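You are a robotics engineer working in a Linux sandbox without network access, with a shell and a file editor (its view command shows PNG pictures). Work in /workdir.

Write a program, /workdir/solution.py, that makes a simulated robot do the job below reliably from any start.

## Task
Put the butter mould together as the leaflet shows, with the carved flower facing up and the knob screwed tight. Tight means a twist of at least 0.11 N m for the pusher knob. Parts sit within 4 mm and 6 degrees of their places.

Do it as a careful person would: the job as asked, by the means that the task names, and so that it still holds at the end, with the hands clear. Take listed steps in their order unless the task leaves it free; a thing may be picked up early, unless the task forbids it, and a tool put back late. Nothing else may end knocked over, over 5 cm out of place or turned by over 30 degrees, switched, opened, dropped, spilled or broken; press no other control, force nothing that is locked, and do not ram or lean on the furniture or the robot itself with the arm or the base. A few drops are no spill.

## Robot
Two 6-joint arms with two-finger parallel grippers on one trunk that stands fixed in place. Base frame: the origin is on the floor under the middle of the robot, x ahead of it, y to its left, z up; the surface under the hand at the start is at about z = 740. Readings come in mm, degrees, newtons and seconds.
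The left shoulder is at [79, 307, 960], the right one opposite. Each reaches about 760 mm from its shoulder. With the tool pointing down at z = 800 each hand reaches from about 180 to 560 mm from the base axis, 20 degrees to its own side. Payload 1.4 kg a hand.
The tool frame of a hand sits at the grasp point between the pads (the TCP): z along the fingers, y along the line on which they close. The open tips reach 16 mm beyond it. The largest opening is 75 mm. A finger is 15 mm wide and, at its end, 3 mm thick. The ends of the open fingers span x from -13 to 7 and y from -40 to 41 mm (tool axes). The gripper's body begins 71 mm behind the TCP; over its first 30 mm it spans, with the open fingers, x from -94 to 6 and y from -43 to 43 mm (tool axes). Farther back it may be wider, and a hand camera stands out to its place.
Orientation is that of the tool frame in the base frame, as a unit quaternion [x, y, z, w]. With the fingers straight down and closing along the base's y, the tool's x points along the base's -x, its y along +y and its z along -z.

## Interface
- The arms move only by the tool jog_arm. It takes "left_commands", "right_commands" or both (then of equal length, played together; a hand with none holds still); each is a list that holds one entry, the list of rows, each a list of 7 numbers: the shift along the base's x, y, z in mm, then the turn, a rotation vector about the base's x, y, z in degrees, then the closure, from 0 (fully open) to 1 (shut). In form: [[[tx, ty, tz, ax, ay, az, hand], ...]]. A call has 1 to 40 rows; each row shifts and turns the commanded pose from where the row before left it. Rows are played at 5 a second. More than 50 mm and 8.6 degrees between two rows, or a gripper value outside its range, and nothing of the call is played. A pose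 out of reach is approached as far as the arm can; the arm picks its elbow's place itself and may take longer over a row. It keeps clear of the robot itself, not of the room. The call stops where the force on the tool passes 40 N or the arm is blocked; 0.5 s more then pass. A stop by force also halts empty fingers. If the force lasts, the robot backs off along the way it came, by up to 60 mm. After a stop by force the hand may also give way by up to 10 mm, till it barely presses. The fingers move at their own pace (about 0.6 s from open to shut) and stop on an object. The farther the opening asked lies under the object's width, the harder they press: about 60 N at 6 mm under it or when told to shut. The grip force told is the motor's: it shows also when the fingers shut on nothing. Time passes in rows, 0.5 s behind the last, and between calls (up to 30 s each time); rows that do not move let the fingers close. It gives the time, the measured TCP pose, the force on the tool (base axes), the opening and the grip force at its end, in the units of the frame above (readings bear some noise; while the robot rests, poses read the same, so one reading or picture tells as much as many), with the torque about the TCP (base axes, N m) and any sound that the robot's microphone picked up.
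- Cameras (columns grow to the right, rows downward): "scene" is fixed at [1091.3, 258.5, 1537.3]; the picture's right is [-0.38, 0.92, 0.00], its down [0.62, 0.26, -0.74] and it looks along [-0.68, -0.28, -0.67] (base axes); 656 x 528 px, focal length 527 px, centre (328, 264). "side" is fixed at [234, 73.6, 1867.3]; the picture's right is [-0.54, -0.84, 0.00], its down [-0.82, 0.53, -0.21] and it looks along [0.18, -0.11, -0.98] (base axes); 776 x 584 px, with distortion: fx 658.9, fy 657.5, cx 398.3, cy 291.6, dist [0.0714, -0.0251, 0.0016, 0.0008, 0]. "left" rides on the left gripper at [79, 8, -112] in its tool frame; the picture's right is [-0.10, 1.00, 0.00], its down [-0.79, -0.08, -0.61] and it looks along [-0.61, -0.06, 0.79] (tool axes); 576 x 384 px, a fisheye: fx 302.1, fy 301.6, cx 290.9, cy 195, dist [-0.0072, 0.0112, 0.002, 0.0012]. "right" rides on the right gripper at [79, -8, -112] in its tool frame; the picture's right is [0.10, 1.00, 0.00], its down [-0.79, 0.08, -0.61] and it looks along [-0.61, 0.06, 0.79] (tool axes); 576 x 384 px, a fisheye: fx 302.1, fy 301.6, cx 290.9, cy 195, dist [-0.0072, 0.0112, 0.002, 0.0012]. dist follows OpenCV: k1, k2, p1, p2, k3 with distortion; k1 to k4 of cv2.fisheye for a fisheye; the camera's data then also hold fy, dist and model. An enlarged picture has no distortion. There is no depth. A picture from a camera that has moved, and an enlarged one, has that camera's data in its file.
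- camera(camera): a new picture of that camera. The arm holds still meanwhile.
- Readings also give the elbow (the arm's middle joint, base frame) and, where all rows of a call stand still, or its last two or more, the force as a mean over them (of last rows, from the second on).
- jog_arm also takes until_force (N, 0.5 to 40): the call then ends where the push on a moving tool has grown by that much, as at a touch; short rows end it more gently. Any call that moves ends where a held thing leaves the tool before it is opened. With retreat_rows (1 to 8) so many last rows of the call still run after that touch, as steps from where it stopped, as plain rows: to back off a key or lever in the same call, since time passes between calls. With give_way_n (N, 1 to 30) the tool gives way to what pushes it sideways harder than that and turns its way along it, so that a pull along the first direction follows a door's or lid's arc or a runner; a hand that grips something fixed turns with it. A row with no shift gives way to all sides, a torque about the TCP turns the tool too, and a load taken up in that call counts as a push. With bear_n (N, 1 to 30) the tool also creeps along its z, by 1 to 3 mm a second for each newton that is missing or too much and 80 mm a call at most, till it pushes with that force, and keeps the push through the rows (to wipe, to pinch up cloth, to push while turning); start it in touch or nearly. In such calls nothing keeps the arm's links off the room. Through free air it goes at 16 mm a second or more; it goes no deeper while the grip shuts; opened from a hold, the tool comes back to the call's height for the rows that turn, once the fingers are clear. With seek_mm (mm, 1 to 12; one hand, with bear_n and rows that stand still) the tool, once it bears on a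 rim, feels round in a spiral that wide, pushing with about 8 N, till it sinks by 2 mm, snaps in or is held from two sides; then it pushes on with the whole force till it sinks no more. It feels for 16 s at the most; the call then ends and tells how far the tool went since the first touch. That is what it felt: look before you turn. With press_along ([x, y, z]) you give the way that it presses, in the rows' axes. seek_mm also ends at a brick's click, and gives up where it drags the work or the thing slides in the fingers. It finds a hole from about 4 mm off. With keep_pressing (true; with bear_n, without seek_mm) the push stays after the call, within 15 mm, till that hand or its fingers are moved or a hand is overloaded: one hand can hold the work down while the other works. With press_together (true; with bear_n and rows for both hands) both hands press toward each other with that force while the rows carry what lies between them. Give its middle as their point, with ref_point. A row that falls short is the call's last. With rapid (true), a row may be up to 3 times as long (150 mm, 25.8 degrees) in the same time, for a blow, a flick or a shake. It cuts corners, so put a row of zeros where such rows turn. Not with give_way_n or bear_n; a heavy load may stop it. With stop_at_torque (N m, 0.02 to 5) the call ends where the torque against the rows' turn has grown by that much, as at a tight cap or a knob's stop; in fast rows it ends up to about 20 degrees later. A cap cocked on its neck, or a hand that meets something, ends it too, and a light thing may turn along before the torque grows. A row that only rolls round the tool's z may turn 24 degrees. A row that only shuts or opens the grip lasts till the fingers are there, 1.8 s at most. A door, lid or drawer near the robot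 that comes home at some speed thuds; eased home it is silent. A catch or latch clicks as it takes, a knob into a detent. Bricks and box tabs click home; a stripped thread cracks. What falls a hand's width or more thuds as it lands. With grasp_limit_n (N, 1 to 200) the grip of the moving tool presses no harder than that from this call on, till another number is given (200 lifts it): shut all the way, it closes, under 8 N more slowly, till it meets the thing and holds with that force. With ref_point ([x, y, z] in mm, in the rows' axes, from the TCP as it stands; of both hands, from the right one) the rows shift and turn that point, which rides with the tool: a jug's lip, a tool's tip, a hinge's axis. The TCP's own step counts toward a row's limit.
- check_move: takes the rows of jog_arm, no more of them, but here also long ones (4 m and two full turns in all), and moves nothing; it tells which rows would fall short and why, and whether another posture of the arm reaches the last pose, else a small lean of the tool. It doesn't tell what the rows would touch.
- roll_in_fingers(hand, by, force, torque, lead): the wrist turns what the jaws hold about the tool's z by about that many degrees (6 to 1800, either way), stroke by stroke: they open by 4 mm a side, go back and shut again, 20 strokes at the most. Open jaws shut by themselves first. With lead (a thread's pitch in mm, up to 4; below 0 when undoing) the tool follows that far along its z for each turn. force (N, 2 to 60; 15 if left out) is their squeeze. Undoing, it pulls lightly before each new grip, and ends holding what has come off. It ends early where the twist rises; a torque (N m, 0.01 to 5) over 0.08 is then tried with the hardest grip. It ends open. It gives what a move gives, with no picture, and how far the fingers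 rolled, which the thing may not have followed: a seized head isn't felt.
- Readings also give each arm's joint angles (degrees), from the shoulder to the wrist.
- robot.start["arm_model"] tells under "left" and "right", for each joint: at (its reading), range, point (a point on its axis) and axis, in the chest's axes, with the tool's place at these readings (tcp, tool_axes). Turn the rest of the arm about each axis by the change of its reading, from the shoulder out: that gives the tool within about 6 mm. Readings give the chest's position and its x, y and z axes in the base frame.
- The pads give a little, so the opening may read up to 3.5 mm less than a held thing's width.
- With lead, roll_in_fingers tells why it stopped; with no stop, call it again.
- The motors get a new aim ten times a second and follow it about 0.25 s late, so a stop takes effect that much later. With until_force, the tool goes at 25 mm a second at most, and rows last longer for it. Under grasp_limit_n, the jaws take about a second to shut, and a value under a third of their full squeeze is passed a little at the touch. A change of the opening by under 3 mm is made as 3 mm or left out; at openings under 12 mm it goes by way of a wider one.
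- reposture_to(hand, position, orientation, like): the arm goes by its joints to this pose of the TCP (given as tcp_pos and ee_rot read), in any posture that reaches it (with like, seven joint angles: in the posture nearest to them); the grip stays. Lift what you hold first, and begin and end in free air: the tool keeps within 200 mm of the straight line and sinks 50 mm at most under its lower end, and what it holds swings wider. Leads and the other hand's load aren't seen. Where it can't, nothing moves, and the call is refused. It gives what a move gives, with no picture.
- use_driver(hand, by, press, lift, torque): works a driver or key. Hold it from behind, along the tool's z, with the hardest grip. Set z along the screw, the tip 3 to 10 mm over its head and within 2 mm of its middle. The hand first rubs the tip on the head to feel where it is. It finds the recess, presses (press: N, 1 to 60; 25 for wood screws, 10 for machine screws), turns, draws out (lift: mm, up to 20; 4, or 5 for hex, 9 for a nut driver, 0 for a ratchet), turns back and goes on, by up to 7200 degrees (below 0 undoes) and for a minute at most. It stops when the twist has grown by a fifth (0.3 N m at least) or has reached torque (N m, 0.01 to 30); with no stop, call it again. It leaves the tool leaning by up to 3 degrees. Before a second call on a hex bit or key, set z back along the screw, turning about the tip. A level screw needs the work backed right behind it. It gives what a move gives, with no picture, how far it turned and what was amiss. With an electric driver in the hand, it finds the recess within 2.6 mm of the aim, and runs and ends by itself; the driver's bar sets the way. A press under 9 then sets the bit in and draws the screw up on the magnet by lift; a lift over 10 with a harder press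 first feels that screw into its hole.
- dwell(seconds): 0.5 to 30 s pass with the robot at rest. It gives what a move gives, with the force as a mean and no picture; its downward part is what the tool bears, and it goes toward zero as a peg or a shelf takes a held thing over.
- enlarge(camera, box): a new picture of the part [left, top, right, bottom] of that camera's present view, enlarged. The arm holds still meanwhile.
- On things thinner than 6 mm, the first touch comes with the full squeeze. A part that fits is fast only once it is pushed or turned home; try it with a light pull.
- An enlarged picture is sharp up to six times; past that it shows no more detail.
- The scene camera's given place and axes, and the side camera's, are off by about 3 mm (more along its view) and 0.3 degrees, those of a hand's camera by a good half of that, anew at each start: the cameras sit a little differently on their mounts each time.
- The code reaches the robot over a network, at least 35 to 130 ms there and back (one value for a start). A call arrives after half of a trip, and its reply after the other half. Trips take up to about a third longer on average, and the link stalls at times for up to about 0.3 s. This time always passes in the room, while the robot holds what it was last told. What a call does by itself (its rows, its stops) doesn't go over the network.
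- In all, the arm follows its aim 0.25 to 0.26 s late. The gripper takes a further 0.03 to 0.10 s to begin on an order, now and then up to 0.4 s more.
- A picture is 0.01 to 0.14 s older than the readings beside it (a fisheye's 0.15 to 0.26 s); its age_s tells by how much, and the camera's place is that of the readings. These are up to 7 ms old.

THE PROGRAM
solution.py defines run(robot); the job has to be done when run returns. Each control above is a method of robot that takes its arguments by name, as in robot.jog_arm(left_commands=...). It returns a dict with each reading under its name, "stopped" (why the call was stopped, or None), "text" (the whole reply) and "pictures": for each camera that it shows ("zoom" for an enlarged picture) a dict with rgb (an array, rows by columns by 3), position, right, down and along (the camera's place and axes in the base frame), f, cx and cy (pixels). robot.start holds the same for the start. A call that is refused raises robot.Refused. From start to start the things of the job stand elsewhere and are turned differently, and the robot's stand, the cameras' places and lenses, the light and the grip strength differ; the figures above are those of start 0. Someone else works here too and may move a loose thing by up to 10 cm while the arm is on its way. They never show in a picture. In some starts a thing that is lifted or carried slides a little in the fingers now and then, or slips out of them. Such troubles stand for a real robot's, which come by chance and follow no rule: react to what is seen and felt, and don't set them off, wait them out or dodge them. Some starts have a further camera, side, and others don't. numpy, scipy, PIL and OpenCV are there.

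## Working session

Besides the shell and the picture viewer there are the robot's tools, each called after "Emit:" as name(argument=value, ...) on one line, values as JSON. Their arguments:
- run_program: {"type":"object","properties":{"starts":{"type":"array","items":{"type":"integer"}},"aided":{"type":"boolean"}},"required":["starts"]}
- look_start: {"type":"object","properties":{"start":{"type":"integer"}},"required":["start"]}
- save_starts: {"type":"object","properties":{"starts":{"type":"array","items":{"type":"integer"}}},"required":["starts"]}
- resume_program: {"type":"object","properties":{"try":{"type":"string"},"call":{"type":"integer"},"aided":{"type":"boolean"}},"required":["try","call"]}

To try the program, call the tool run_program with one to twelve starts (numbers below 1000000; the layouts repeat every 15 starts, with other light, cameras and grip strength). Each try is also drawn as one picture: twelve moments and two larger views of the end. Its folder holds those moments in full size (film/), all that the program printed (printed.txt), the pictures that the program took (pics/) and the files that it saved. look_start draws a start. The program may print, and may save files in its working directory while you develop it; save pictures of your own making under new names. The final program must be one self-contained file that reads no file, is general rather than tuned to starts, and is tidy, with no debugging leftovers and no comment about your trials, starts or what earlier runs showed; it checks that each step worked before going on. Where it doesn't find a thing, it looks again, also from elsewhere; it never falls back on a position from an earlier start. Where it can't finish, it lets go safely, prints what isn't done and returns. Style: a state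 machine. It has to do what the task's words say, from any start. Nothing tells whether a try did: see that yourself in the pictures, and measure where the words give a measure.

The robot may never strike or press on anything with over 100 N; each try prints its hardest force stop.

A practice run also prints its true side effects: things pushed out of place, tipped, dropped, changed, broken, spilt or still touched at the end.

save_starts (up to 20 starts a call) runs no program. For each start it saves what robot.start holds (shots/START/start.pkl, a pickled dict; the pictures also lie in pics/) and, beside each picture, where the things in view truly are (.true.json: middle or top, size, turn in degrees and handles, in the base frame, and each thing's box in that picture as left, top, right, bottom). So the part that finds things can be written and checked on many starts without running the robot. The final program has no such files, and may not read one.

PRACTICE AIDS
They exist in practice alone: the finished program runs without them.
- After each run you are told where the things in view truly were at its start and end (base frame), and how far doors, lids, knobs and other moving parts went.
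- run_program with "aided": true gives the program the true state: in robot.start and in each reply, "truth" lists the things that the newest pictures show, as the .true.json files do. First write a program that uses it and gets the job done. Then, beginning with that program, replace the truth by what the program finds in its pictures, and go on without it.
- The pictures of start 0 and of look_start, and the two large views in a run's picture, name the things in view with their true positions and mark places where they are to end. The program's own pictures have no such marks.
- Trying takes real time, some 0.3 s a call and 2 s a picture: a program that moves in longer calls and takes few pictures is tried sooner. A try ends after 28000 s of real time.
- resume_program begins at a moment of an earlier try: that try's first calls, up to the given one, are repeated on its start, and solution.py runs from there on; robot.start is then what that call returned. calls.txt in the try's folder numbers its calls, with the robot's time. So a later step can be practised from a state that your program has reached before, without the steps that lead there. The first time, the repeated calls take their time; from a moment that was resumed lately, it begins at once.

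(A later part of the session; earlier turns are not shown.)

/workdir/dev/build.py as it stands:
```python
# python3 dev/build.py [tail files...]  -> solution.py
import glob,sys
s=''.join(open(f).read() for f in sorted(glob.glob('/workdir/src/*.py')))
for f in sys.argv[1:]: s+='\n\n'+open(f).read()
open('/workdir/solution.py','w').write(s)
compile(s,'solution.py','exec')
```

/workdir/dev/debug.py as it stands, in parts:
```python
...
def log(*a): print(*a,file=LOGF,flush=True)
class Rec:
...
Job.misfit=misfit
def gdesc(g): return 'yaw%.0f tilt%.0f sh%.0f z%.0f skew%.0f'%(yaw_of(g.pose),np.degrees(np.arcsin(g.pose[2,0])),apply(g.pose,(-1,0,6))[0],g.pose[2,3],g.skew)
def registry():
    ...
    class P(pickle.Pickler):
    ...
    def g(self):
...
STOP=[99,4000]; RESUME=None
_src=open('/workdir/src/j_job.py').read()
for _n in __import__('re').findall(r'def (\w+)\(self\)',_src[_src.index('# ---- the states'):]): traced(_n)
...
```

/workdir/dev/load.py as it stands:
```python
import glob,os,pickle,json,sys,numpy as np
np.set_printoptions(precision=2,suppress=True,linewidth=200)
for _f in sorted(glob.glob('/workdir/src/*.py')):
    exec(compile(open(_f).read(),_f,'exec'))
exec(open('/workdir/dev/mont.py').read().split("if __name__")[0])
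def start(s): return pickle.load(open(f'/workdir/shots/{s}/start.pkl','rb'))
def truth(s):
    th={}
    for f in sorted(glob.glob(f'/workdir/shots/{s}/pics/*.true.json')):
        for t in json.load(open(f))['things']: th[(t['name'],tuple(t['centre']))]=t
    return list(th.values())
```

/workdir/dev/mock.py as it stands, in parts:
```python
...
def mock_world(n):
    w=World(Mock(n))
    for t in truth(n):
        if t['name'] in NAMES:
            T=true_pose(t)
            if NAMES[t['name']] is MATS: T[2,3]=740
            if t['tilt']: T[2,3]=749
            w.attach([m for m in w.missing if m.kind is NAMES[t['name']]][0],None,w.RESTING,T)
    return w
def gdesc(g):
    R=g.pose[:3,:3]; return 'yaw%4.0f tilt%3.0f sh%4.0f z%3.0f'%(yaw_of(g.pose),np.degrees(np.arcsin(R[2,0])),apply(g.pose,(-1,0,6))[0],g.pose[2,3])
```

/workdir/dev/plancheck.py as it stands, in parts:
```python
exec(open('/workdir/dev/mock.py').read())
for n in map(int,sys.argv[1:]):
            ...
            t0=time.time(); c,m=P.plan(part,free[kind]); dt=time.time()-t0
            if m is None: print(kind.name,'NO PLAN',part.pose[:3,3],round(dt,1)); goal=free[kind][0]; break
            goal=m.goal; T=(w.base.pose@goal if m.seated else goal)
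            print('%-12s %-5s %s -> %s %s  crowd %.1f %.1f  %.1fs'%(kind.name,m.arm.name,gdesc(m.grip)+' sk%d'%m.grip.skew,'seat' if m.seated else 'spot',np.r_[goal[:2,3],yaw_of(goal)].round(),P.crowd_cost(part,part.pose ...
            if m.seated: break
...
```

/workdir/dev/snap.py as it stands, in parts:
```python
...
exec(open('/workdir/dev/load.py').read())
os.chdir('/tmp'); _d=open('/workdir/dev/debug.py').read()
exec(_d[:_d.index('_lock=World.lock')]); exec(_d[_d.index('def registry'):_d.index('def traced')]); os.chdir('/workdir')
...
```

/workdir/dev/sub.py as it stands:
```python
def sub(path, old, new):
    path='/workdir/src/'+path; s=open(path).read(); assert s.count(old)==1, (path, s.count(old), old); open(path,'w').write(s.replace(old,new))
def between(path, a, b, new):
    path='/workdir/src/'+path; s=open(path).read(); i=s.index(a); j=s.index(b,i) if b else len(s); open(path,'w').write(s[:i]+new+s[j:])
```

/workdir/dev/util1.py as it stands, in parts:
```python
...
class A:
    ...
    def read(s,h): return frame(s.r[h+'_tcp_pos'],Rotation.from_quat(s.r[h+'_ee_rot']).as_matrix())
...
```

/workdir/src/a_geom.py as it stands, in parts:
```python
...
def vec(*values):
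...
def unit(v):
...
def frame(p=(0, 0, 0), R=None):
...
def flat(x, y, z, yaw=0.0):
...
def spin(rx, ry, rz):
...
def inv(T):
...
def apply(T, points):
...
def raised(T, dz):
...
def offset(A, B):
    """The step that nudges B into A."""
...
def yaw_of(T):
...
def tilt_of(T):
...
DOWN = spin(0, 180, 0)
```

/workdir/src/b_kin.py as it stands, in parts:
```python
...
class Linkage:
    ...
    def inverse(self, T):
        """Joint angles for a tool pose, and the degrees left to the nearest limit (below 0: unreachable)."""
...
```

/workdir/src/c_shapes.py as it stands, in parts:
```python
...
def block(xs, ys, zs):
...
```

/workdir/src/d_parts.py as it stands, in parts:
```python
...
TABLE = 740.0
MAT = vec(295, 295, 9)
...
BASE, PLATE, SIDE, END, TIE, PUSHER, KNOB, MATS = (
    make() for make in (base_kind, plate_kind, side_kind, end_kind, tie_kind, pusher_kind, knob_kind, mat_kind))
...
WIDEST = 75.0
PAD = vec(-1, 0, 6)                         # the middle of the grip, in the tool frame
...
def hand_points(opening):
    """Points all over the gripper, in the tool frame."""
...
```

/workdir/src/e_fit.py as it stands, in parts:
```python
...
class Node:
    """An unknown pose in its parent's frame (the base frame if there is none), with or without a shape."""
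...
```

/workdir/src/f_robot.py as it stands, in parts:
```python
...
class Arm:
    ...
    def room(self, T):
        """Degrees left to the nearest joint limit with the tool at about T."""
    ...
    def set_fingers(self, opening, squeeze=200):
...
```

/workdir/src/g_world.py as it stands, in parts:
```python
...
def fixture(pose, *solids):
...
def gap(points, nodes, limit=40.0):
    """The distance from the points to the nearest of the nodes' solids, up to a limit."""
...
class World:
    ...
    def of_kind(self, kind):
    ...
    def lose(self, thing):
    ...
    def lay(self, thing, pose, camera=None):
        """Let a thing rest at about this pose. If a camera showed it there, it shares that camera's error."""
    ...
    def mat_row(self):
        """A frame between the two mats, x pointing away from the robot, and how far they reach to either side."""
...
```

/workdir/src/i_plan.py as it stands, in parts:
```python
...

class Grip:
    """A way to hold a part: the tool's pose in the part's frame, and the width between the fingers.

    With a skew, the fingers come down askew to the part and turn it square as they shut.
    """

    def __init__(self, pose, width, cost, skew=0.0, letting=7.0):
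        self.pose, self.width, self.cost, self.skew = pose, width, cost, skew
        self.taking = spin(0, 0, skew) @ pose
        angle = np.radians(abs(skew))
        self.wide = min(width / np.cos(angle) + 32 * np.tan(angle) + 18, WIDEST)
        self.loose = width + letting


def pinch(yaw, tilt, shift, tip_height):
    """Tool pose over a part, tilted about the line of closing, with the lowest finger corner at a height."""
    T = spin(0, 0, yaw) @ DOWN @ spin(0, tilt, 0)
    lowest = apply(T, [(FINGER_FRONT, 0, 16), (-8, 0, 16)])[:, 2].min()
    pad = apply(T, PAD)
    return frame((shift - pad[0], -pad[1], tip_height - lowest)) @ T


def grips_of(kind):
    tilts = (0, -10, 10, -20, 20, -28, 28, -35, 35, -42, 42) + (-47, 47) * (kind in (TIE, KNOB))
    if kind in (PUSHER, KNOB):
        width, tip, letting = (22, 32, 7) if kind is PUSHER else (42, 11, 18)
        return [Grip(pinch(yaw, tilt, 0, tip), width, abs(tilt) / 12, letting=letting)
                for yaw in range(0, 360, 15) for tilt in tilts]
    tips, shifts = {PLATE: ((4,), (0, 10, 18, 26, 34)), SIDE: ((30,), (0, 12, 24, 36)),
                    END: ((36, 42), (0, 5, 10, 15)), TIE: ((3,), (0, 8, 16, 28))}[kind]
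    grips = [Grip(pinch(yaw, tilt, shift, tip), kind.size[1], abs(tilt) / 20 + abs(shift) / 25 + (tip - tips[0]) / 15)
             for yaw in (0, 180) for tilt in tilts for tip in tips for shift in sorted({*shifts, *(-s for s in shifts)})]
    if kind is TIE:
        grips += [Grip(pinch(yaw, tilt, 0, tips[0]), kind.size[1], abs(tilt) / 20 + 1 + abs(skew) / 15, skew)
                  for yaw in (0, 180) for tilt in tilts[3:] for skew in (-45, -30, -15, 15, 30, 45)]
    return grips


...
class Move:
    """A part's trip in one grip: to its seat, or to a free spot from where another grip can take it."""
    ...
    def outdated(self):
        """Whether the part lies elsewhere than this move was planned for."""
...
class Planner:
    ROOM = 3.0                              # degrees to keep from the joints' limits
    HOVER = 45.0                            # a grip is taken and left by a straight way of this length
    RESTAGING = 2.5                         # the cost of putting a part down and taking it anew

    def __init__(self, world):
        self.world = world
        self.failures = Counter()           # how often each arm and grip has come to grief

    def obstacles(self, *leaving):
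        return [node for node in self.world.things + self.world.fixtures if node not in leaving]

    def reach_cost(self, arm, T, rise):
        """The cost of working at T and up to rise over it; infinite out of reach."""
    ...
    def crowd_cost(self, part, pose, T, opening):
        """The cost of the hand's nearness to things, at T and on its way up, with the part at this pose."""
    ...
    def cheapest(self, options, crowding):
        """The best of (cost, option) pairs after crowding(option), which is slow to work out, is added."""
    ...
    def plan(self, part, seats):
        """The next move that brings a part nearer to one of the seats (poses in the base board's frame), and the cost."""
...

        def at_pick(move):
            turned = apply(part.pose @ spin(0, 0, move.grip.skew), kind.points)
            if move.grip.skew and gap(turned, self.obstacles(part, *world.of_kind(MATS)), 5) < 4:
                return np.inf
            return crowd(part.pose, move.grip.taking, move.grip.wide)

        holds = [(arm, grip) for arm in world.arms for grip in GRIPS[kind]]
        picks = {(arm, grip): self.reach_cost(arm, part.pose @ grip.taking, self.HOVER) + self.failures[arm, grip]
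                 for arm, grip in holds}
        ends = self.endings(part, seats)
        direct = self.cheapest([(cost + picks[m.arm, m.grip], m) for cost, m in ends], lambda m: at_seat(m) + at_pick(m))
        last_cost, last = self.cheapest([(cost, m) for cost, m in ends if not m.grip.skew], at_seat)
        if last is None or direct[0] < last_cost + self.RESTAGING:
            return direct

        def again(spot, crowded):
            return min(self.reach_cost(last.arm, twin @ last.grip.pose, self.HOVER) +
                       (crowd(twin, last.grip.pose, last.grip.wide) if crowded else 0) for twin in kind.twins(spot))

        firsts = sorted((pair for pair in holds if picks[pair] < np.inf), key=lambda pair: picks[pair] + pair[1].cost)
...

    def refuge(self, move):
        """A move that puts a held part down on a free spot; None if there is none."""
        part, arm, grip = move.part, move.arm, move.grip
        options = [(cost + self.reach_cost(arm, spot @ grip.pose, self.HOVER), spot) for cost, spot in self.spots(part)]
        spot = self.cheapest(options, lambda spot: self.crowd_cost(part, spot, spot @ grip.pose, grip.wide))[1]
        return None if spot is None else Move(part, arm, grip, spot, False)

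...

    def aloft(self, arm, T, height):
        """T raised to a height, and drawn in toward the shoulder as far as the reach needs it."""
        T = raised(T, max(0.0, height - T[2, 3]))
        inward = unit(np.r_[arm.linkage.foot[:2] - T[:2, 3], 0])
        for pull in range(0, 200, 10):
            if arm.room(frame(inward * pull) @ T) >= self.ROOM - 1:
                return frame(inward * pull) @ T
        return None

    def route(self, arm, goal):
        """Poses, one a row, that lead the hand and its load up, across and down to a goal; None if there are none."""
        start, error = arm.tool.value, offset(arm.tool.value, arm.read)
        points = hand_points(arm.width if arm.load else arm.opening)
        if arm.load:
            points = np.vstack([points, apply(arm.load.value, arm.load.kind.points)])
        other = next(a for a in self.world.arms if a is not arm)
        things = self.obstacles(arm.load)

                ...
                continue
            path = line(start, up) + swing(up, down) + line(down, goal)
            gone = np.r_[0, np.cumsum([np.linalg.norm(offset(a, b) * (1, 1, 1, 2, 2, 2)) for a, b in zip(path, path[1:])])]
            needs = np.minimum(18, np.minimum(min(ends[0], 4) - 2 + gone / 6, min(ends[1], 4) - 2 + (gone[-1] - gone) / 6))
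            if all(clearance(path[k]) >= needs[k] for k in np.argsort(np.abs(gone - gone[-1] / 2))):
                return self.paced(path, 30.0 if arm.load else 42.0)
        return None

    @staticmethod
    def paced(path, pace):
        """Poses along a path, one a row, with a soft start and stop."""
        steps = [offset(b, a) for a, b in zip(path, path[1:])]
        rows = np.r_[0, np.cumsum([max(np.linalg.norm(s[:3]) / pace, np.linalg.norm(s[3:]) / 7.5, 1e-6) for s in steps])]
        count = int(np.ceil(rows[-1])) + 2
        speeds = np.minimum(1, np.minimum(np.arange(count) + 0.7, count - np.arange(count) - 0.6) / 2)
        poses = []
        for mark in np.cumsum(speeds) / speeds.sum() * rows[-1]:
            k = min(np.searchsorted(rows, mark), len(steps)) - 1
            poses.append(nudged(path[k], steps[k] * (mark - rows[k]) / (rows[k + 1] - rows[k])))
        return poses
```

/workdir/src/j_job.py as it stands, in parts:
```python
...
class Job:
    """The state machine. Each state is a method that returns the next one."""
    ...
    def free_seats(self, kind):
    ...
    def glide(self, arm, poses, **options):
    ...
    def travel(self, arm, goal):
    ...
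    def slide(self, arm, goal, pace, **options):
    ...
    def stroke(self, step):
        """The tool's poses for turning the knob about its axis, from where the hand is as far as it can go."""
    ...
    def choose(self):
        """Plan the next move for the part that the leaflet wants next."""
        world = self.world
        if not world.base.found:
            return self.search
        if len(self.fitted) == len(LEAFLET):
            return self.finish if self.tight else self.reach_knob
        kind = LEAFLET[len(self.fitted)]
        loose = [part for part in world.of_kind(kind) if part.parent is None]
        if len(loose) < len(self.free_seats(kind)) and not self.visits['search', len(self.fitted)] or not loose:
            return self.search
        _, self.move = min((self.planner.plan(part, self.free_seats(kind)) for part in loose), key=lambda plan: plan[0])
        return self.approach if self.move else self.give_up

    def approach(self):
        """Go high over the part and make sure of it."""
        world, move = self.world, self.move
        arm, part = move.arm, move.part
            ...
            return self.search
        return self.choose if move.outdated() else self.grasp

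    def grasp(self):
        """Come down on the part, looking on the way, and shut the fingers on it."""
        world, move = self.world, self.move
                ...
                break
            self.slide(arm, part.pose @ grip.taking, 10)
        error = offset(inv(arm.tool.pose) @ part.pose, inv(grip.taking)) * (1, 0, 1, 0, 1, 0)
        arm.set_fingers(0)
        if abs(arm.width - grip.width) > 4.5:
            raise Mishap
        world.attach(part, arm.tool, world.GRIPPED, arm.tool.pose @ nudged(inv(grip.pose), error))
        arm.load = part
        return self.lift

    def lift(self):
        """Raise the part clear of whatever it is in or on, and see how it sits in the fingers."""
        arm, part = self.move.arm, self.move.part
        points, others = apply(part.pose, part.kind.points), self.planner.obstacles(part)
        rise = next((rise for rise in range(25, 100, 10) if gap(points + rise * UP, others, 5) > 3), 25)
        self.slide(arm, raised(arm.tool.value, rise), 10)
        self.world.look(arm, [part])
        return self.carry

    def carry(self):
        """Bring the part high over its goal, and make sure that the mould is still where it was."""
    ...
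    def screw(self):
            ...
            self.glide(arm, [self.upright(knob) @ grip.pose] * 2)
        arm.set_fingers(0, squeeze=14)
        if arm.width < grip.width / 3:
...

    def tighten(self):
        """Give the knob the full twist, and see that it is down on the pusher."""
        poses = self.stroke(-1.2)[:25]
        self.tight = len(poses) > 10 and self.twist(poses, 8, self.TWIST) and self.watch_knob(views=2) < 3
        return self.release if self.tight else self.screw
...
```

```bash
cd /workdir; cp -r src bak/src_016; cat > /tmp/e.py <<'EOF'
exec(open('/workdir/dev/sub.py').read())
between('i_plan.py','class Grip:','def pinch(','''class Grip:
    """A way to hold a part: the tool's pose in the part's frame, and the width between the fingers.

    askew: a turn by which the fingers stand off square as they come down; the part follows as they shut.
    """

    def __init__(self, pose, width, cost, askew=(0, 0, 0), letting=7.0):
        self.pose, self.width, self.cost, self.askew = pose, width, cost, any(askew)
        pad = frame(apply(pose, PAD))
        self.taking = pad @ spin(*askew) @ inv(pad) @ pose
        angle = np.radians(np.linalg.norm(askew))
        self.wide = min(width / np.cos(angle) + 32 * np.tan(angle) + 18, WIDEST)
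        self.loose = width + letting


''')
between('i_plan.py','    if kind is TIE:\n        grips +=','GRIPS = ','''    turns = {TIE: [(0, 0, yaw) for yaw in (-30, -15, 15, 30)], SIDE: [(lean, 0, 0) for lean in (-24, -12, 12, 24)]}
    return grips + [Grip(pinch(yaw, tilt, 0, tips[0]), kind.size[1], abs(tilt) / 20 + 1 + np.linalg.norm(turn) / 12, turn)
                    for yaw in (0, 180) for tilt in tilts for turn in turns.get(kind, ())]


''')
sub('i_plan.py','''            turned = apply(part.pose @ spin(0, 0, move.grip.skew), kind.points)
            if move.grip.skew and gap(''','''            turned = apply(part.pose @ move.grip.taking @ inv(move.grip.pose), kind.points)
            if move.grip.askew and gap(''')
sub('i_plan.py','if not m.grip.skew]','if not m.grip.askew]')
sub('i_plan.py','''    def refuge(self, move):''','''    def raking(self, part):
        """A move that hooks the fingertips behind one end of a low part and swings it nearer, and the cost."""
        kind, options = part.kind, []
        others = self.obstacles(part)
        for arm, end in product(self.world.arms, (-1, 1)):
            x, y, _ = apply(inv(part.pose), arm.linkage.foot)
            pivot = frame((-end * 0.3 * kind.size[0], 0, 0))
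            swung = [part.pose @ pivot @ spin(0, 0, angle * end * np.sign(y)) @ inv(pivot) for angle in (20, 40)]
            free = min(gap(apply(raised(pose, 3), kind.points), others, 2) for pose in swung)
            spot = vec(end * 0.36 * kind.size[0], -np.sign(y) * kind.size[1] / 2, 0)
            bearing = np.degrees(np.arctan2(-y, spot[0] - x))
            for tilt, behind in product((20, 30, 38, 43, 47), range(12, 37, 4)):
                pose = frame(spot) @ spin(0, 0, bearing) @ pinch(0, -tilt, behind - 10 * np.sin(np.radians(tilt)), 6)
                grip = Grip(pose, 0, behind / 10 + tilt / 30)
                if gap(apply(pose, hand_points(grip.wide)), [Node(np.eye(4), shape=part.shape)], 4) >= 4:
                    cost = grip.cost + self.reach_cost(arm, part.pose @ pose, self.HOVER) + 6 * (free < 1) - end * x / 100
                    options.append((cost, Move(part, arm, grip, swung[-1], False)))
        return self.cheapest(options, lambda m: self.crowd_cost(part, part.pose, part.pose @ m.grip.pose, m.grip.wide))

    def refuge(self, move):''')
sub('j_job.py','''        _, self.move = min((self.planner.plan(part, self.free_seats(kind)) for part in loose), key=lambda plan: plan[0])
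''','''        _, self.move = min((self.planner.plan(part, self.free_seats(kind)) for part in loose), key=lambda plan: plan[0])
        if not self.move and kind in (PLATE, TIE):
            _, self.move = min(map(self.planner.raking, loose), key=lambda plan: plan[0])
''')
sub('j_job.py','''        return self.choose if move.outdated() else self.grasp

    def grasp(self):
        """Come down on the part, looking on the way, and shut the fingers on it."""''','''        return self.choose if move.outdated() else self.descend

    def descend(self):
        """Come down on the part, looking on the way."""''')
sub('j_job.py','''            self.slide(arm, part.pose @ grip.taking, 10)
        error = offset(inv(''','''            self.slide(arm, part.pose @ grip.taking, 10)
        return self.grasp if grip.width else self.rake

    def rake(self):
        """Draw one end of the part toward the robot, and look for it anew."""
        arm, part = self.move.arm, self.move.part
        inward = unit(np.r_[arm.linkage.foot[:2] - arm.tool.value[:2, 3], 0])
        self.world.lay(part, self.move.goal)
        self.world.lose(part)
        self.slide(arm, frame(60 * inward) @ arm.tool.value, 5)
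        self.slide(arm, raised(frame(-5 * inward) @ arm.tool.value, 30), 10)
        self.travel(arm, self.planner.aloft(arm, frame(30 * inward) @ arm.tool.value, TABLE + 140))
        return self.search

    def grasp(self):
        """Shut the fingers, and feel that the part is between them."""
        world, move = self.world, self.move
        arm, part, grip = move.arm, move.part, move.grip
        error = offset(inv(''')
sub('j_job.py','arm.set_fingers(0, squeeze=14)','arm.set_fingers(0, squeeze=20)')
sub('j_job.py','''        poses = self.stroke(-1.2)[:25]
''','''        self.move.arm.set_fingers(0, squeeze=40)
        poses = self.stroke(-1.2)[:25]
''')
import re
for f in ('dev/debug.py','dev/plancheck.py'):
    s=open('/workdir/'+f).read()
    s=s.replace("g.pose[2,3],g.skew)","g.pose[2,3],offset(g.taking,g.pose)[3:].sum())").replace("m.grip.skew","offset(m.grip.taking,m.grip.pose)[3:].sum().round()")
    if 'plancheck' in f:
        s=s.replace("            if m is None: print","            if m is None and kind in(TIE,PLATE): c,m=P.raking(part); print('RAKE',c,part.pose[:3,3],m and m.grip.pose[:3,3])\n            if m is None: print")
    open('/workdir/'+f,'w').write(s)
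EOF
python3 /tmp/e.py && python3 dev/build.py dev/debug.py && (timeout 560 python3 dev/plancheck.py 3 8 14 7 > /tmp/p1.txt 2>&1 &  timeout 560 python3 dev/plancheck.py 1 4 9 10 12 > /tmp/p2.txt 2>&1; wait); grep -hE 'layout|NO PLAN|RAKE|side|tie|Err|File' /tmp/p1.txt /tmp/p2.txt
```

```text
--- layout 3 [ 401. -139.] -152
side board   left  yaw 180 tilt-20 sh   0 z 47 sk0 -> spot [280.   0. -30.]  crowd 0.0 0.0  0.8s
side board   right yaw 180 tilt -0 sh   0 z 46 sk0 -> seat [  0.  36. 180.]  crowd 0.0 0.0  0.3s
side board   left  yaw  -0 tilt-35 sh   0 z 47 sk0 -> spot [320.  40. 120.]  crowd 0.0 0.0  1.1s
side board   right yaw  -0 tilt -0 sh   0 z 46 sk0 -> seat [  0. -36.   0.]  crowd 0.0 0.0  0.2s
RAKE 2.8766796288681142 [ 668. -101.  740.] [ 34.03 -24.24  22.03]
tie bar      right yaw  77 tilt-47 sh  33 z 22 sk0 -> spot [ 655. -118.  164.]  crowd 0.0 0.0  1.5s
tie bar      right yaw  -0 tilt-42 sh   0 z 20 sk0 -> seat [ 80.   0. -90.]  crowd 0.0 1.4  2.8s
tie bar      right yaw  -0 tilt-28 sh   0 z 20 sk0 -> seat [-80.   0. -90.]  crowd 0.0 1.4  0.9s
--- layout 8 [ 335. -204.] 15
side board   left  yaw  -0 tilt -0 sh   0 z 46 sk0 -> spot [280.   0.  90.]  crowd 0.0 0.0  0.8s
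side board   right yaw 180 tilt -0 sh   0 z 46 sk0 -> seat [  0. -36.   0.]  crowd 0.0 0.0  0.3s
side board   left  yaw 180 tilt -0 sh   0 z 46 sk24 -> spot [280.   0. -90.]  crowd 0.0 0.0  0.7s
side board   right yaw  -0 tilt -0 sh   0 z 46 sk0 -> seat [  0.  36. 180.]  crowd 0.0 0.0  0.2s
tie bar      right yaw  -0 tilt -0 sh   0 z 19 sk0 -> seat [-80.   0.  90.]  crowd 0.0 1.4  1.3s
tie bar      right yaw  -0 tilt-42 sh   0 z 20 sk0 -> seat [ 80.   0. -90.]  crowd 0.0 1.4  0.8s
--- layout 14 [415. -98.] -150
side board   left  yaw  -0 tilt-28 sh   0 z 47 sk0 -> seat [  0. -36.   0.]  crowd 0.0 0.0  0.3s
side board   left  yaw  -0 tilt-35 sh   0 z 47 sk0 -> spot [280.   0.  60.]  crowd 0.0 0.0  0.8s
side board   right yaw 180 tilt -0 sh   0 z 46 sk0 -> seat [  0.  36. 180.]  crowd 0.0 0.0  0.2s
tie bar      right yaw  -0 tilt-35 sh   0 z 20 sk15 -> seat [ 80.   0. -90.]  crowd 0.6 1.4  2.9s
RAKE inf [ 718. -330.  749.] None
tie bar NO PLAN [ 718. -330.  749.] 0.9
--- layout 7 [ 395. -190.] 118
side board   left  yaw  -0 tilt-42 sh   0 z 47 sk0 -> seat [  0. -36.   0.]  crowd 0.1 0.0  0.3s
side board   left  yaw 180 tilt-42 sh   0 z 47 sk0 -> seat [  0.  36. 180.]  crowd 0.0 0.0  0.2s
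tie bar      right yaw  -0 tilt-42 sh   0 z 20 sk0 -> seat [-80.   0.  90.]  crowd 0.0 1.4  0.9s
tie bar      right yaw  -0 tilt-47 sh   0 z 19 sk15 -> seat [80.  0. 90.]  crowd 0.0 1.4  1.1s
--- layout 1 [ 358. -139.] 1
side board   left  yaw  -0 tilt-20 sh   0 z 47 sk0 -> seat [  0.  36. 180.]  crowd 0.0 0.0  0.3s
side board   left  yaw  -0 tilt 10 sh   0 z 47 sk0 -> spot [280.  40. 150.]  crowd 0.0 0.0  0.8s
side board   right yaw 180 tilt -0 sh   0 z 46 sk0 -> seat [  0. -36.   0.]  crowd 0.0 0.0  0.2s
tie bar      left  yaw  -0 tilt-47 sh   0 z 19 sk0 -> seat [-80.   0.  90.]  crowd 0.0 1.4  1.8s
tie bar      right yaw 180 tilt-47 sh   0 z 19 sk-30 -> spot [320.   0. -30.]  crowd 0.0 0.0  1.0s
tie bar      right yaw  -0 tilt -0 sh   0 z 19 sk0 -> seat [ 80.   0. -90.]  crowd 0.0 1.4  0.8s
--- layout 4 [ 371. -178.] -178
side board   left  yaw  -0 tilt-42 sh   0 z 47 sk0 -> seat [  0. -36.   0.]  crowd 0.0 0.0  0.3s
side board   left  yaw 180 tilt-20 sh   0 z 47 sk0 -> spot [280. -40. -30.]  crowd 0.0 0.0  0.8s
side board   right yaw 180 tilt -0 sh   0 z 46 sk0 -> seat [  0.  36. 180.]  crowd 0.0 0.0  0.2s
tie bar      right yaw  -0 tilt-10 sh   8 z 20 sk0 -> seat [-80.   0.  90.]  crowd 0.0 1.4  1.3s
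tie bar      right yaw 180 tilt-42 sh   0 z 20 sk-30 -> spot [280.   0.  60.]  crowd 0.0 0.0  1.2s
tie bar      right yaw 180 tilt -0 sh   0 z 19 sk0 -> seat [ 80.   0. -90.]  crowd 0.0 1.4  0.7s
--- layout 9 [ 366. -194.] 144
side board   left  yaw  -0 tilt-35 sh   0 z 47 sk0 -> seat [  0. -36.   0.]  crowd 0.0 0.0  0.3s
side board   left  yaw 180 tilt-42 sh   0 z 47 sk0 -> seat [  0.  36. 180.]  crowd 0.0 0.0  0.7s
tie bar      right yaw  -0 tilt-42 sh   0 z 20 sk0 -> seat [-80.   0.  90.]  crowd 0.0 1.4  1.0s
tie bar      right yaw  -0 tilt -0 sh   0 z 19 sk0 -> seat [80.  0. 90.]  crowd 0.0 1.4  0.5s
--- layout 10 [ 351. -179.] 89
side board   left  yaw  -0 tilt-42 sh   0 z 47 sk0 -> seat [  0. -36.   0.]  crowd 0.0 0.0  0.3s
side board   left  yaw 180 tilt-28 sh   0 z 47 sk0 -> seat [  0.  36. 180.]  crowd 0.0 0.0  0.2s
tie bar      right yaw  -0 tilt-42 sh   0 z 20 sk-15 -> seat [-80.   0.  90.]  crowd 0.0 1.4  1.7s
tie bar      right yaw  -0 tilt 10 sh   0 z 20 sk0 -> seat [80.  0. 90.]  crowd 0.3 1.4  0.6s
--- layout 12 [ 334. -175.] -28
side board   left  yaw  -0 tilt-28 sh   0 z 47 sk0 -> seat [  0.  36. 180.]  crowd 0.0 0.0  0.3s
side board   left  yaw  -0 tilt-28 sh   0 z 47 sk0 -> spot [280.  80.  90.]  crowd 0.0 0.0  0.7s
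side board   right yaw 180 tilt -0 sh   0 z 46 sk0 -> seat [  0. -36.   0.]  crowd 0.0 0.0  0.2s
tie bar      right yaw 180 tilt-20 sh   0 z 20 sk0 -> seat [-80.   0.  90.]  crowd 0.0 1.4  1.0s
tie bar      right yaw 180 tilt-47 sh   0 z 19 sk30 -> spot [280.  80.  60.]  crowd 0.2 0.0  1.2s
tie bar      right yaw 180 tilt -0 sh   0 z 19 sk0 -> seat [80.  0. 90.]  crowd 0.0 1.4  0.5s
```

```bash
cd /workdir; cat > /tmp/t.py <<'EOF'
exec(open('/workdir/dev/mock.py').read())
w=mock_world(14); P=Planner(w)
for t in w.things: print(t.kind.name,t.pose[:3,3],round(yaw_of(t.pose)))
part=max(w.of_kind(TIE),key=lambda t:t.pose[0,3]); arm=w.arms[0]; kind=TIE
print(arm.linkage.foot)
for end in (-1,1):
    x, y, _ = apply(inv(part.pose), arm.linkage.foot)
    spot = vec(end * 0.36 * kind.size[0], -np.sign(y) * kind.size[1] / 2, 0)
    bearing = np.degrees(np.arctan2(-y, spot[0] - x))
    for tilt, behind in product((43, 47,50), range(12, 25, 4)):
        pose = frame(spot) @ spin(0, 0, bearing) @ pinch(0, -tilt, behind - 10 * np.sin(np.radians(tilt)), 6)
        T=part.pose@pose; pts=apply(T,hand_points(18))
        print(end,tilt,behind,T[:3,3],'gap %.1f'%gap(apply(pose, hand_points(18)), [Node(np.eye(4), shape=part.shape)], 10),'room %.1f %.1f'%(arm.room(T),arm.room(raised(T,45))),'low %.1f'%pts[:,2].min(),P.crowd_cost(part,part.pose,T,18), arm.linkage.inverse(T)[0])
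# reach with the hand rolled by 90 degrees
for tilt in (45,50,55,60,65,70):
  for roll in (0,45,70,90):
    best=0
    for r in range(560,800,2):
        T=frame((60+r,-300,0))@DOWN@spin(0,-tilt,0)@spin(0,0,roll); pts=apply(T,hand_points(0)); tip=apply(T,(0,0,16))
        T=raised(T,755-pts[:,2].min())
        if arm.room(T)>3: best=(round(tip[0]-60),round(apply(T,(0,0,16))[2]))
    print(tilt,roll,best,end=' | ')
  print()
EOF
python3 /tmp/t.py
```

```text
base board [415.  -98.  739.5] -150
mat [600. 217. 740.] -86
flower plate [469. 109. 749.] 88
side board [581. 264. 749.] -158
side board [644. 210. 749.] -175
end board [ 530. -275.  749.] 0
end board [ 530. -345.  749.] 0
tie bar [ 623. -219.  749.] 120
tie bar [ 718. -330.  749.] -99
pusher [ 447. -459.  749.] 26
knob [ 636. -463.  749.] -99
[  60. -300.  960.]
-1 43 12 [ 733.1  -294.43  771.48] gap 1.1 room -2.7 -4.4 low 755.0 inf [ 0.46 88.11 13.76 35.13 89.9  -0.11]
-1 43 16 [ 737.1  -294.38  771.48] gap 2.2 room -4.7 -6.4 low 755.0 0.9103764562721461 [ 0.46 88.12 13.76 35.12 89.9  -0.1 ]
-1 43 20 [ 741.1  -294.34  771.48] gap 3.3 room -6.7 -8.4 low 755.0 0.15091852085074892 [ 0.46 88.13 13.76 35.1  89.9  -0.1 ]
-1 43 24 [ 745.1  -294.3   771.48] gap 4.7 room -8.7 -10.4 low 755.0 0.0 [ 0.46 88.15 13.76 35.09 89.9  -0.1 ]
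-1 47 12 [ 732.36 -294.43  771.03] gap 1.0 room 4.8 3.5 low 755.0 inf [ 0.46 78.42 35.82 18.76 89.89 -0.1 ]
-1 47 16 [ 736.36 -294.39  771.03] gap 1.6 room 2.8 1.5 low 755.0 inf [ 0.46 81.   30.56 21.45 89.89 -0.1 ]
-1 47 20 [ 740.36 -294.35  771.03] gap 3.0 room 0.8 -0.5 low 755.0 0.5646275687781926 [ 0.46 84.89 22.59 25.51 89.89 -0.1 ]
-1 47 24 [ 744.36 -294.31  771.03] gap 4.3 room -1.2 -2.5 low 755.0 0.03450784497278037 [ 0.46 89.21 13.76 30.02 89.9  -0.1 ]
-1 50 12 [ 731.85 -294.44  770.65] gap 1.0 room 10.1 9.1 low 755.0 inf [ 0.45 74.44 45.9   9.66 89.89 -0.1 ]
-1 50 16 [ 735.85 -294.4   770.65] gap 1.0 room 8.1 7.1 low 755.0 inf [ 0.45 76.09 42.51 11.4  89.89 -0.09]
-1 50 20 [ 739.85 -294.35  770.65] gap 2.5 room 6.1 5.1 low 755.0 0.8848768591864643 [ 0.46 77.96 38.69 13.36 89.89 -0.09]
-1 50 24 [ 743.85 -294.31  770.65] gap 3.9 room 4.1 3.1 low 755.0 0.14064357637404765 [ 0.46 80.16 34.17 15.67 89.89 -0.09]
1 43 12 [ 721.39 -368.42  771.48] gap 2.1 room 1.4 -0.4 low 755.0 inf [-5.91 82.32 25.55 29.14 89.97 -0.03]
1 43 16 [ 725.37 -368.83  771.48] gap 2.2 room -0.6 -2.4 low 755.0 inf [-5.91 88.09 13.76 35.15 89.97 -0.03]
1 43 20 [ 729.35 -369.24  771.48] gap 3.9 room -2.6 -4.3 low 755.0 1.691601778419348 [-5.91 88.11 13.76 35.13 89.97 -0.03]
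1 43 24 [ 733.32 -369.65  771.48] gap 5.5 room -4.6 -6.3 low 755.0 0.95786232207993 [-5.91 88.12 13.76 35.12 89.97 -0.03]
1 47 12 [ 720.65 -368.35  771.03] gap 1.6 room 8.9 7.5 low 755.0 inf [-5.91 74.46 43.9  14.64 89.97 -0.03]
1 47 16 [ 724.63 -368.76  771.03] gap 1.6 room 6.9 5.5 low 755.0 inf [-5.91 76.24 40.27 16.49 89.97 -0.03]
1 47 20 [ 728.61 -369.17  771.03] gap 3.1 room 4.9 3.6 low 755.0 inf [-5.91 78.3  36.06 18.64 89.97 -0.03]
1 47 24 [ 732.59 -369.57  771.03] gap 4.6 room 2.9 1.6 low 755.0 1.2778421720680853 [-5.91 80.84 30.87 21.29 89.97 -0.03]
1 50 12 [ 720.14 -368.3   770.65] gap 1.0 room 14.2 13.2 low 755.0 inf [-5.91 71.5  51.94  6.56 89.96 -0.03]
1 50 16 [ 724.12 -368.7   770.65] gap 1.0 room 12.2 11.2 low 755.0 inf [-5.91 72.87 49.12  8.01 89.96 -0.03]
1 50 20 [ 728.1  -369.11  770.65] gap 2.5 room 10.2 9.2 low 755.0 inf [-5.91 74.36 46.07  9.58 89.96 -0.03]
1 50 24 [ 732.07 -369.52  770.65] gap 4.3 room 8.2 7.2 low 755.0 1.780350138512382 [-5.91 76.   42.7  11.3  89.96 -0.03]
45 0 (679, 760) | 45 45 (687, 760) | 45 70 (697, 759) | 45 90 (707, 757) | 
50 0 (698, 760) | 50 45 (704, 760) | 50 70 (714, 759) | 50 90 (722, 757) | 
55 0 (713, 769) | 55 45 (719, 761) | 55 70 (727, 759) | 55 90 (735, 757) | 
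60 0 (730, 783) | 60 45 (734, 772) | 60 70 (738, 760) | 60 90 (744, 758) | 
65 0 (743, 796) | 65 45 (747, 785) | 65 70 (749, 760) | 65 90 (753, 760) | 
70 0 (755, 809) | 70 45 (757, 798) | 70 70 (755, 768) | 70 90 (757, 768) | 
```

```bash
cd /workdir; cat > /tmp/e.py <<'EOF'
exec(open('/workdir/dev/sub.py').read())
between('i_plan.py','    def raking(self, part):','    def refuge(self','''    def raking(self, part):
        """A move that hooks a fingertip behind one end of a low part and swings it nearer, and the cost."""
        length, width, height = part.kind.size
        others, itself, options = self.obstacles(part), [Node(np.eye(4), shape=part.shape)], []
        for arm, end in product(self.world.arms, (-1, 1)):
            foot = apply(inv(part.pose), arm.linkage.foot)
            pivot = frame((-0.3 * end * length, 0, 0))
            swung = [part.pose @ pivot @ spin(0, 0, angle * end * np.sign(foot[1])) @ inv(pivot) for angle in (20, 40)]
            blocked = min(gap(apply(raised(pose, 3), part.kind.points), others, 2) for pose in swung) < 1
            spot = vec(0.36 * end * length, -np.sign(foot[1]) * width / 2, height - 7)
            outward = flat(*spot, np.degrees(np.arctan2(*(spot - foot)[1::-1])))
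            for tilt, roll in product((20, 30, 38, 44, 48, 52), (0, -45, 45, -90, 90)):
                T = DOWN @ spin(0, -tilt, 0) @ spin(0, 0, roll)
                points = apply(T, hand_points(18))
                shifts = (outward @ frame((behind, 0, 0) - points[points[:, 2].argmin()]) for behind in range(6, 37, 3))
                for shift in islice((shift for shift in shifts if gap(apply(shift, points), itself, 4) > 3), 1):
                    grip = Grip(shift @ T, 0, tilt / 30 + abs(roll) / 90 + 6 * blocked - end * foot[0] / 100)
                    cost = grip.cost + self.reach_cost(arm, part.pose @ grip.pose, self.HOVER) + self.failures[arm, grip]
                    options.append((cost, Move(part, arm, grip, swung[-1], False)))

        def crowding(move):
            poses = [self.drawn(move.arm, part.pose @ move.grip.pose, pull) for pull in (0, self.PULL / 2, self.PULL)]
            return max(self.crowd_cost(part, T @ inv(move.grip.pose), T, move.grip.wide) for T in poses)

        return self.cheapest(options, crowding)

''')
sub('i_plan.py',' + self.failures[arm, grip]\n                    options','\n                    options')
between('i_plan.py','    def aloft(self, arm, T, height):','    def route(','''    @staticmethod
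    def drawn(arm, T, pull):
        """T drawn in toward the arm's shoulder."""
        return frame(pull * unit(np.r_[arm.linkage.foot[:2] - T[:2, 3], 0])) @ T

    def aloft(self, arm, T, height):
        """T raised to a height, and drawn in as far as the reach needs it."""
        poses = (self.drawn(arm, raised(T, max(0.0, height - T[2, 3])), pull) for pull in range(0, 200, 10))
        return next((pose for pose in poses if arm.room(pose) >= self.ROOM - 1), None)

''')
sub('i_plan.py','''    RESTAGING = 2.5 ''','''    PULL = 60.0                             # the length of a raking stroke
    RESTAGING = 2.5 ''')
between('j_job.py','        inward = unit(np.r_[arm.linkage.foot[:2] - arm.tool','        return self.search\n\n    def grasp','''        self.world.lay(part, self.move.goal)
        self.world.lose(part)
        self.slide(arm, self.planner.drawn(arm, arm.tool.value, self.planner.PULL), 5)
        self.slide(arm, raised(self.planner.drawn(arm, arm.tool.value, -5), 30), 10)
        self.travel(arm, self.planner.aloft(arm, arm.tool.value, TABLE + 140))
''')
s=open('/workdir/dev/mock.py').read()
s=s.replace("    return w\n","""    row, reach = w.mat_row() if len(w.of_kind(MATS))==2 else (None,0)
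    if reach: w.fixtures.append(fixture(row @ frame((MAT[0] / 2 + 10, 0, 0)) @ spin(0, 20, 0), block((0, 200), (-reach, reach), (0, 300))))
    w.fixtures += [fixture(board.pose, *(block((-28, 28), (7 * side, 13 * side), (0, 12)) for side in (-1, 1))) for board in w.of_kind(END)]
    return w
""")
open('/workdir/dev/mock.py','w').write(s)
s=open('/workdir/dev/plancheck.py').read()
s=s.replace("m and m.grip.pose[:3,3])","m and (m.grip.pose[:3,3],m.arm.linkage.inverse(part.pose@m.grip.pose),tilt_of(m.grip.pose@DOWN)))")
open('/workdir/dev/plancheck.py','w').write(s)
EOF
python3 /tmp/e.py && python3 dev/build.py dev/debug.py && (timeout 560 python3 dev/plancheck.py 3 14  > /tmp/p1.txt 2>&1 &  timeout 560 python3 dev/plancheck.py 1 12 > /tmp/p2.txt 2>&1; wait); grep -hE 'layout|NO PLAN|RAKE|tie|Err|File' /tmp/p1.txt /tmp/p2.txt
```

```text
--- layout 3 [ 401. -139.] -152
RAKE 1.6157499512255455 [ 668. -101.  740.] (array([ 26.82, -24.69,  27.  ]), (array([16.33, 72.88, 49.62, 19.62, 86.77, 85.86]), np.float64(12.528867769684268)), np.float64(38.00000000000003))
tie bar      right yaw -12 tilt -0 sh  25 z 27 sk0 -> spot [ 655. -118.  164.]  crowd 0.0 0.0  1.5s
tie bar      right yaw  -0 tilt-42 sh   0 z 20 sk0 -> seat [ 80.   0. -90.]  crowd 0.0 1.4  2.8s
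tie bar      right yaw  -0 tilt-28 sh   0 z 20 sk0 -> seat [-80.   0. -90.]  crowd 0.0 1.4  0.9s
--- layout 14 [415. -98.] -150
tie bar      right yaw  -0 tilt-35 sh   0 z 20 sk15 -> seat [ 80.   0. -90.]  crowd 0.6 1.4  2.8s
RAKE 1.7159211673194419 [ 718. -330.  749.] (array([40.23, 22.83, 27.44]), (array([ -3.12,  72.98,  51.27,   3.78,  92.2 , -43.28]), np.float64(13.700138480793754)), np.float64(52.000000000000014))
tie bar      right yaw -29 tilt-34 sh  39 z 27 sk0 -> spot [ 699. -320. -139.]  crowd 0.0 0.0  0.8s
tie bar      right yaw  -0 tilt-47 sh  28 z 19 sk0 -> spot [ 320.   40. -120.]  crowd 0.0 0.0  1.1s
tie bar      right yaw  -0 tilt -0 sh   0 z 19 sk0 -> seat [-80.   0.  90.]  crowd 0.0 1.4  0.6s
--- layout 1 [ 358. -139.] 1
tie bar      left  yaw  -0 tilt-47 sh   0 z 19 sk0 -> seat [-80.   0.  90.]  crowd 0.0 1.4  1.8s
RAKE 1.1768825763663964 [ 638. -344.  749.] (array([-28.29, -13.37,  23.92]), (array([-7.12, 59.63, 68.54, 13.84, 90.61,  0.78]), np.float64(28.904698134632838)), np.float64(38.00000000000003))
tie bar      right yaw  92 tilt-38 sh -28 z 24 sk0 -> spot [ 620. -333.   40.]  crowd 0.0 0.0  0.9s
tie bar      right yaw 180 tilt-35 sh   0 z 20 sk0 -> seat [80.  0. 90.]  crowd 0.0 1.4  0.7s
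--- layout 12 [ 334. -175.] -28
tie bar      right yaw 180 tilt-20 sh   0 z 20 sk0 -> seat [-80.   0.  90.]  crowd 0.0 1.4  1.1s
tie bar      right yaw 180 tilt-47 sh   0 z 19 sk30 -> spot [280.  80.  60.]  crowd 0.2 0.0  1.1s
tie bar      right yaw 180 tilt -0 sh   0 z 19 sk0 -> seat [80.  0. 90.]  crowd 0.0 1.4  0.5s
```

```bash
cd /workdir; cat > dev/exp7.py <<'EOF'
_release=Job.release
def release(self):
    if self.tight:
        arm=self.move.arm; robot=self.world.robot
        poses=self.stroke(-2)[:14]
        log('EXP',len(poses))
        for T in poses:
            arm.glide([T]*2,strained=True)
            r=arm.reply; tr={t['name']:t for t in r.get('truth',[])}
            log('EXP M',r[arm.name+'_moment'],'roll',r[arm.name+'_joint angles'][-1],[(k[:8],tr[k]['yaw']) for k in('pusher knob','butter pusher','butter mould base') if k in tr])
            if abs(r[arm.name+'_moment'][2])>0.6: break
    return _release(self)
release.__name__='release'; Job.release=release
EOF
python3 dev/build.py dev/debug.py dev/exp7.py
```

```text
(no output)
```

Emit:
run_program(starts=[18,14,8,1], aided=true)

```text
start 18: the program ran to its end; ended at 891 s after 411 calls; force stops 0; side effects: none; picture: runs/017_start18/film.png
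truly, at the start (base frame, mm): butter mould base middle [401.0, -139.0, 790.0], turned -152.0 degrees; carved flower plate middle [472.0, 56.0, 758.0], turned -165.0 degrees; grooved side board middle [554.0, 236.0, 779.0], turned -57.0 degrees; end board middle [467.0, -346.0, 779.0], turned -91.0 degrees; tie bar middle [668.0, -102.0, 747.0], turned 34.0 degrees; grooved side board middle [618.0, 125.0, 779.0], turned 168.0 degrees; end board middle [466.0, -416.0, 779.0], turned -91.0 degrees; tie bar middle [594.0, -437.0, 756.0], turned 90.0 degrees; butter pusher middle [440.0, -504.0, 785.0], turned -158.0 degrees; pusher knob middle [623.0, -521.0, 767.0], turned -24.0 degrees; yellow t-shirt middle [621.0, 468.0, 772.0], its own corners (two of the hem, then the upper outer ends) [[625.0, 389.0, 741.0], [617.0, 461.0, 741.0], [719.0, 517.0, 741.0], [544.0, 413.0, 741.0]], the middle of its top edge [643.0, 552.0, 745.0], 21% lying open; mould parts board middle [549.0, 152.0, 744.0], turned -99.0 degrees; mould fittings board middle [555.0, -448.0, 750.0], turned -91.0 degrees
truly, at the end (base frame, mm): butter mould base middle [401.0, -140.0, 790.0], turned -160.0 degrees; carved flower plate middle [402.0, -140.0, 769.0], turned -160.0 degrees; grooved side board middle [389.0, -105.0, 790.0], turned -160.0 degrees; end board middle [459.0, -118.0, 790.0], turned -160.0 degrees; tie bar middle [476.0, -112.0, 827.0], turned 20.0 degrees; grooved side board middle [414.0, -174.0, 790.0], turned 20.0 degrees; end board middle [343.0, -162.0, 790.0], turned -160.0 degrees; tie bar middle [327.0, -167.0, 827.0], turned 20.0 degrees; butter pusher middle [400.0, -140.0, 814.0], turned -162.0 degrees; pusher knob middle [400.0, -140.0, 858.0], turned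 81.0 degrees
truly, parts that move: citrus press lever turns from 80 (shut) to 0 (open) degrees: 80 at the start, 80 to 80 on the way, 80 at the end; nut mill crank turns from 0 (shut) to 360 (open) degrees: -72000 at the start, -72000 to -72000 on the way, -72000 at the end
Done.

start 14: the program ran to its end; ended at 475 s after 248 calls; force stops 0; side effects: none; picture: runs/017_start14/film.png
truly, at the start (base frame, mm): butter mould base middle [415.0, -98.0, 790.0], turned -150.0 degrees; carved flower plate middle [469.0, 109.0, 758.0], turned 88.0 degrees; grooved side board middle [581.0, 264.0, 779.0], turned -158.0 degrees; end board middle [530.0, -275.0, 779.0], turned -90.0 degrees; tie bar middle [623.0, -219.0, 755.0], turned 30.0 degrees; grooved side board middle [644.0, 210.0, 779.0], turned -175.0 degrees; end board middle [530.0, -345.0, 779.0], turned -90.0 degrees; tie bar middle [718.0, -330.0, 756.0], turned 171.0 degrees; butter pusher middle [447.0, -459.0, 782.0], turned 26.0 degrees; pusher knob middle [636.0, -463.0, 767.0], turned -99.0 degrees; mould parts board middle [600.0, 217.0, 744.0], turned -86.0 degrees; yellow t-shirt middle [671.0, 518.0, 772.0], its own corners (two of the hem, then the upper outer ends) [[675.0, 439.0, 741.0], [667.0, 511.0, 741.0], [769.0, 567.0, 741.0], [594.0, 463.0, 741.0]], the middle of its top edge [693.0, 602.0, 745.0], 21% lying open
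truly, at the end (base frame, mm): butter mould base middle [415.0, -97.0, 790.0], turned -150.0 degrees; carved flower plate middle [415.0, -98.0, 769.0], turned 31.0 degrees; grooved side board middle [396.0, -66.0, 790.0], turned -150.0 degrees; end board middle [467.0, -67.0, 790.0], turned 30.0 degrees; tie bar middle [325.0, -1.0, 747.0], turned 120.0 degrees; grooved side board middle [433.0, -129.0, 790.0], turned 31.0 degrees; end board middle [361.0, -127.0, 790.0], turned 30.0 degrees; tie bar middle [718.0, -330.0, 756.0], turned 171.0 degrees; butter pusher middle [447.0, -459.0, 782.0], turned 26.0 degrees; pusher knob middle [636.0, -463.0, 767.0], turned -99.0 degrees; mould parts board middle [600.0, 217.0, 744.0], turned -86.0 degrees
Not done: fit the tie bar, fit the tie bar, fit the pusher, fit the knob, screw the knob tight

start 8: the program ran to its end; ended at 864 s after 370 calls; force stops 0; side effects: none; picture: runs/017_start8/film.png
truly, at the start (base frame, mm): butter mould base middle [335.0, -204.0, 790.0], turned 15.0 degrees; carved flower plate middle [429.0, -24.0, 758.0], turned -117.0 degrees; grooved side board middle [478.0, 182.0, 779.0], turned 175.0 degrees; end board middle [415.0, -392.0, 779.0], turned -86.0 degrees; tie bar middle [514.0, -368.0, 756.0], turned 16.0 degrees; grooved side board middle [576.0, 54.0, 779.0], turned -97.0 degrees; end board middle [420.0, -462.0, 779.0], turned -86.0 degrees; tie bar middle [621.0, -543.0, 756.0], turned 89.0 degrees; butter pusher middle [337.0, -554.0, 782.0], turned 156.0 degrees; pusher knob middle [597.0, -406.0, 767.0], turned -84.0 degrees; yellow t-shirt middle [571.0, 418.0, 772.0], its own corners (two of the hem, then the upper outer ends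) [[575.0, 339.0, 741.0], [567.0, 411.0, 741.0], [669.0, 467.0, 741.0], [494.0, 363.0, 741.0]], the middle of its top edge [593.0, 502.0, 745.0], 21% lying open; mould parts board middle [510.0, 96.0, 744.0], turned -92.0 degrees; mould fittings board middle [512.0, -486.0, 750.0], turned -86.0 degrees
truly, at the end (base frame, mm): butter mould base middle [334.0, -205.0, 790.0], turned -2.0 degrees; carved flower plate middle [335.0, -206.0, 769.0], turned 179.0 degrees; grooved side board middle [333.0, -242.0, 790.0], turned -2.0 degrees; end board middle [396.0, -206.0, 790.0], turned -2.0 degrees; tie bar middle [414.0, -207.0, 827.0], turned 179.0 degrees; grooved side board middle [335.0, -169.0, 790.0], turned 178.0 degrees; end board middle [272.0, -205.0, 790.0], turned 178.0 degrees; tie bar middle [255.0, -204.0, 827.0], turned 178.0 degrees; butter pusher middle [333.0, -206.0, 814.0], turned 177.0 degrees; pusher knob middle [333.0, -206.0, 858.0], turned 151.0 degrees
truly, parts that move: citrus press lever turns from 80 (shut) to 0 (open) degrees: 80 at the start, 80 to 80 on the way, 80 at the end; nut mill crank turns from 0 (shut) to 360 (open) degrees: -72000 at the start, -72000 to -72000 on the way, -72000 at the end
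Done.

start 1: the program ran to its end; ended at 845 s after 370 calls; force stops 0; side effects: none; picture: runs/017_start1/film.png
truly, at the start (base frame, mm): butter mould base middle [358.0, -139.0, 790.0], turned 1.0 degrees; carved flower plate middle [468.0, 138.0, 758.0], turned -14.0 degrees; grooved side board middle [488.0, 303.0, 779.0], turned 175.0 degrees; end board middle [430.0, -271.0, 779.0], turned -95.0 degrees; tie bar middle [610.0, -59.0, 747.0], turned 43.0 degrees; grooved side board middle [564.0, 145.0, 779.0], turned -85.0 degrees; end board middle [424.0, -340.0, 779.0], turned -95.0 degrees; tie bar middle [638.0, -344.0, 756.0], turned -10.0 degrees; butter pusher middle [426.0, -482.0, 785.0], turned -58.0 degrees; pusher knob middle [550.0, -329.0, 767.0], turned 163.0 degrees; mould fittings board middle [511.0, -378.0, 750.0], turned -95.0 degrees; mould parts board middle [520.0, 217.0, 744.0], turned -92.0 degrees; yellow t-shirt middle [571.0, 518.0, 772.0], its own corners (two of the hem, then the upper outer ends) [[575.0, 439.0, 741.0], [567.0, 511.0, 741.0], [669.0, 567.0, 741.0], [494.0, 463.0, 741.0]], the middle of its top edge [593.0, 602.0, 745.0], 21% lying open
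truly, at the end (base frame, mm): butter mould base middle [357.0, -141.0, 790.0], turned -10.0 degrees; carved flower plate middle [357.0, -141.0, 769.0], turned -10.0 degrees; grooved side board middle [364.0, -105.0, 790.0], turned 170.0 degrees; end board middle [296.0, -131.0, 790.0], turned -10.0 degrees; tie bar middle [436.0, -155.0, 827.0], turned -9.0 degrees; grooved side board middle [350.0, -177.0, 790.0], turned -10.0 degrees; end board middle [418.0, -151.0, 790.0], turned -10.0 degrees; tie bar middle [278.0, -127.0, 827.0], turned 170.0 degrees; butter pusher middle [357.0, -141.0, 814.0], turned -13.0 degrees; pusher knob middle [357.0, -141.0, 858.0], turned 30.0 degrees
truly, parts that move: citrus press lever turns from 80 (shut) to 0 (open) degrees: 80 at the start, 80 to 80 on the way, 80 at the end
Done.
```

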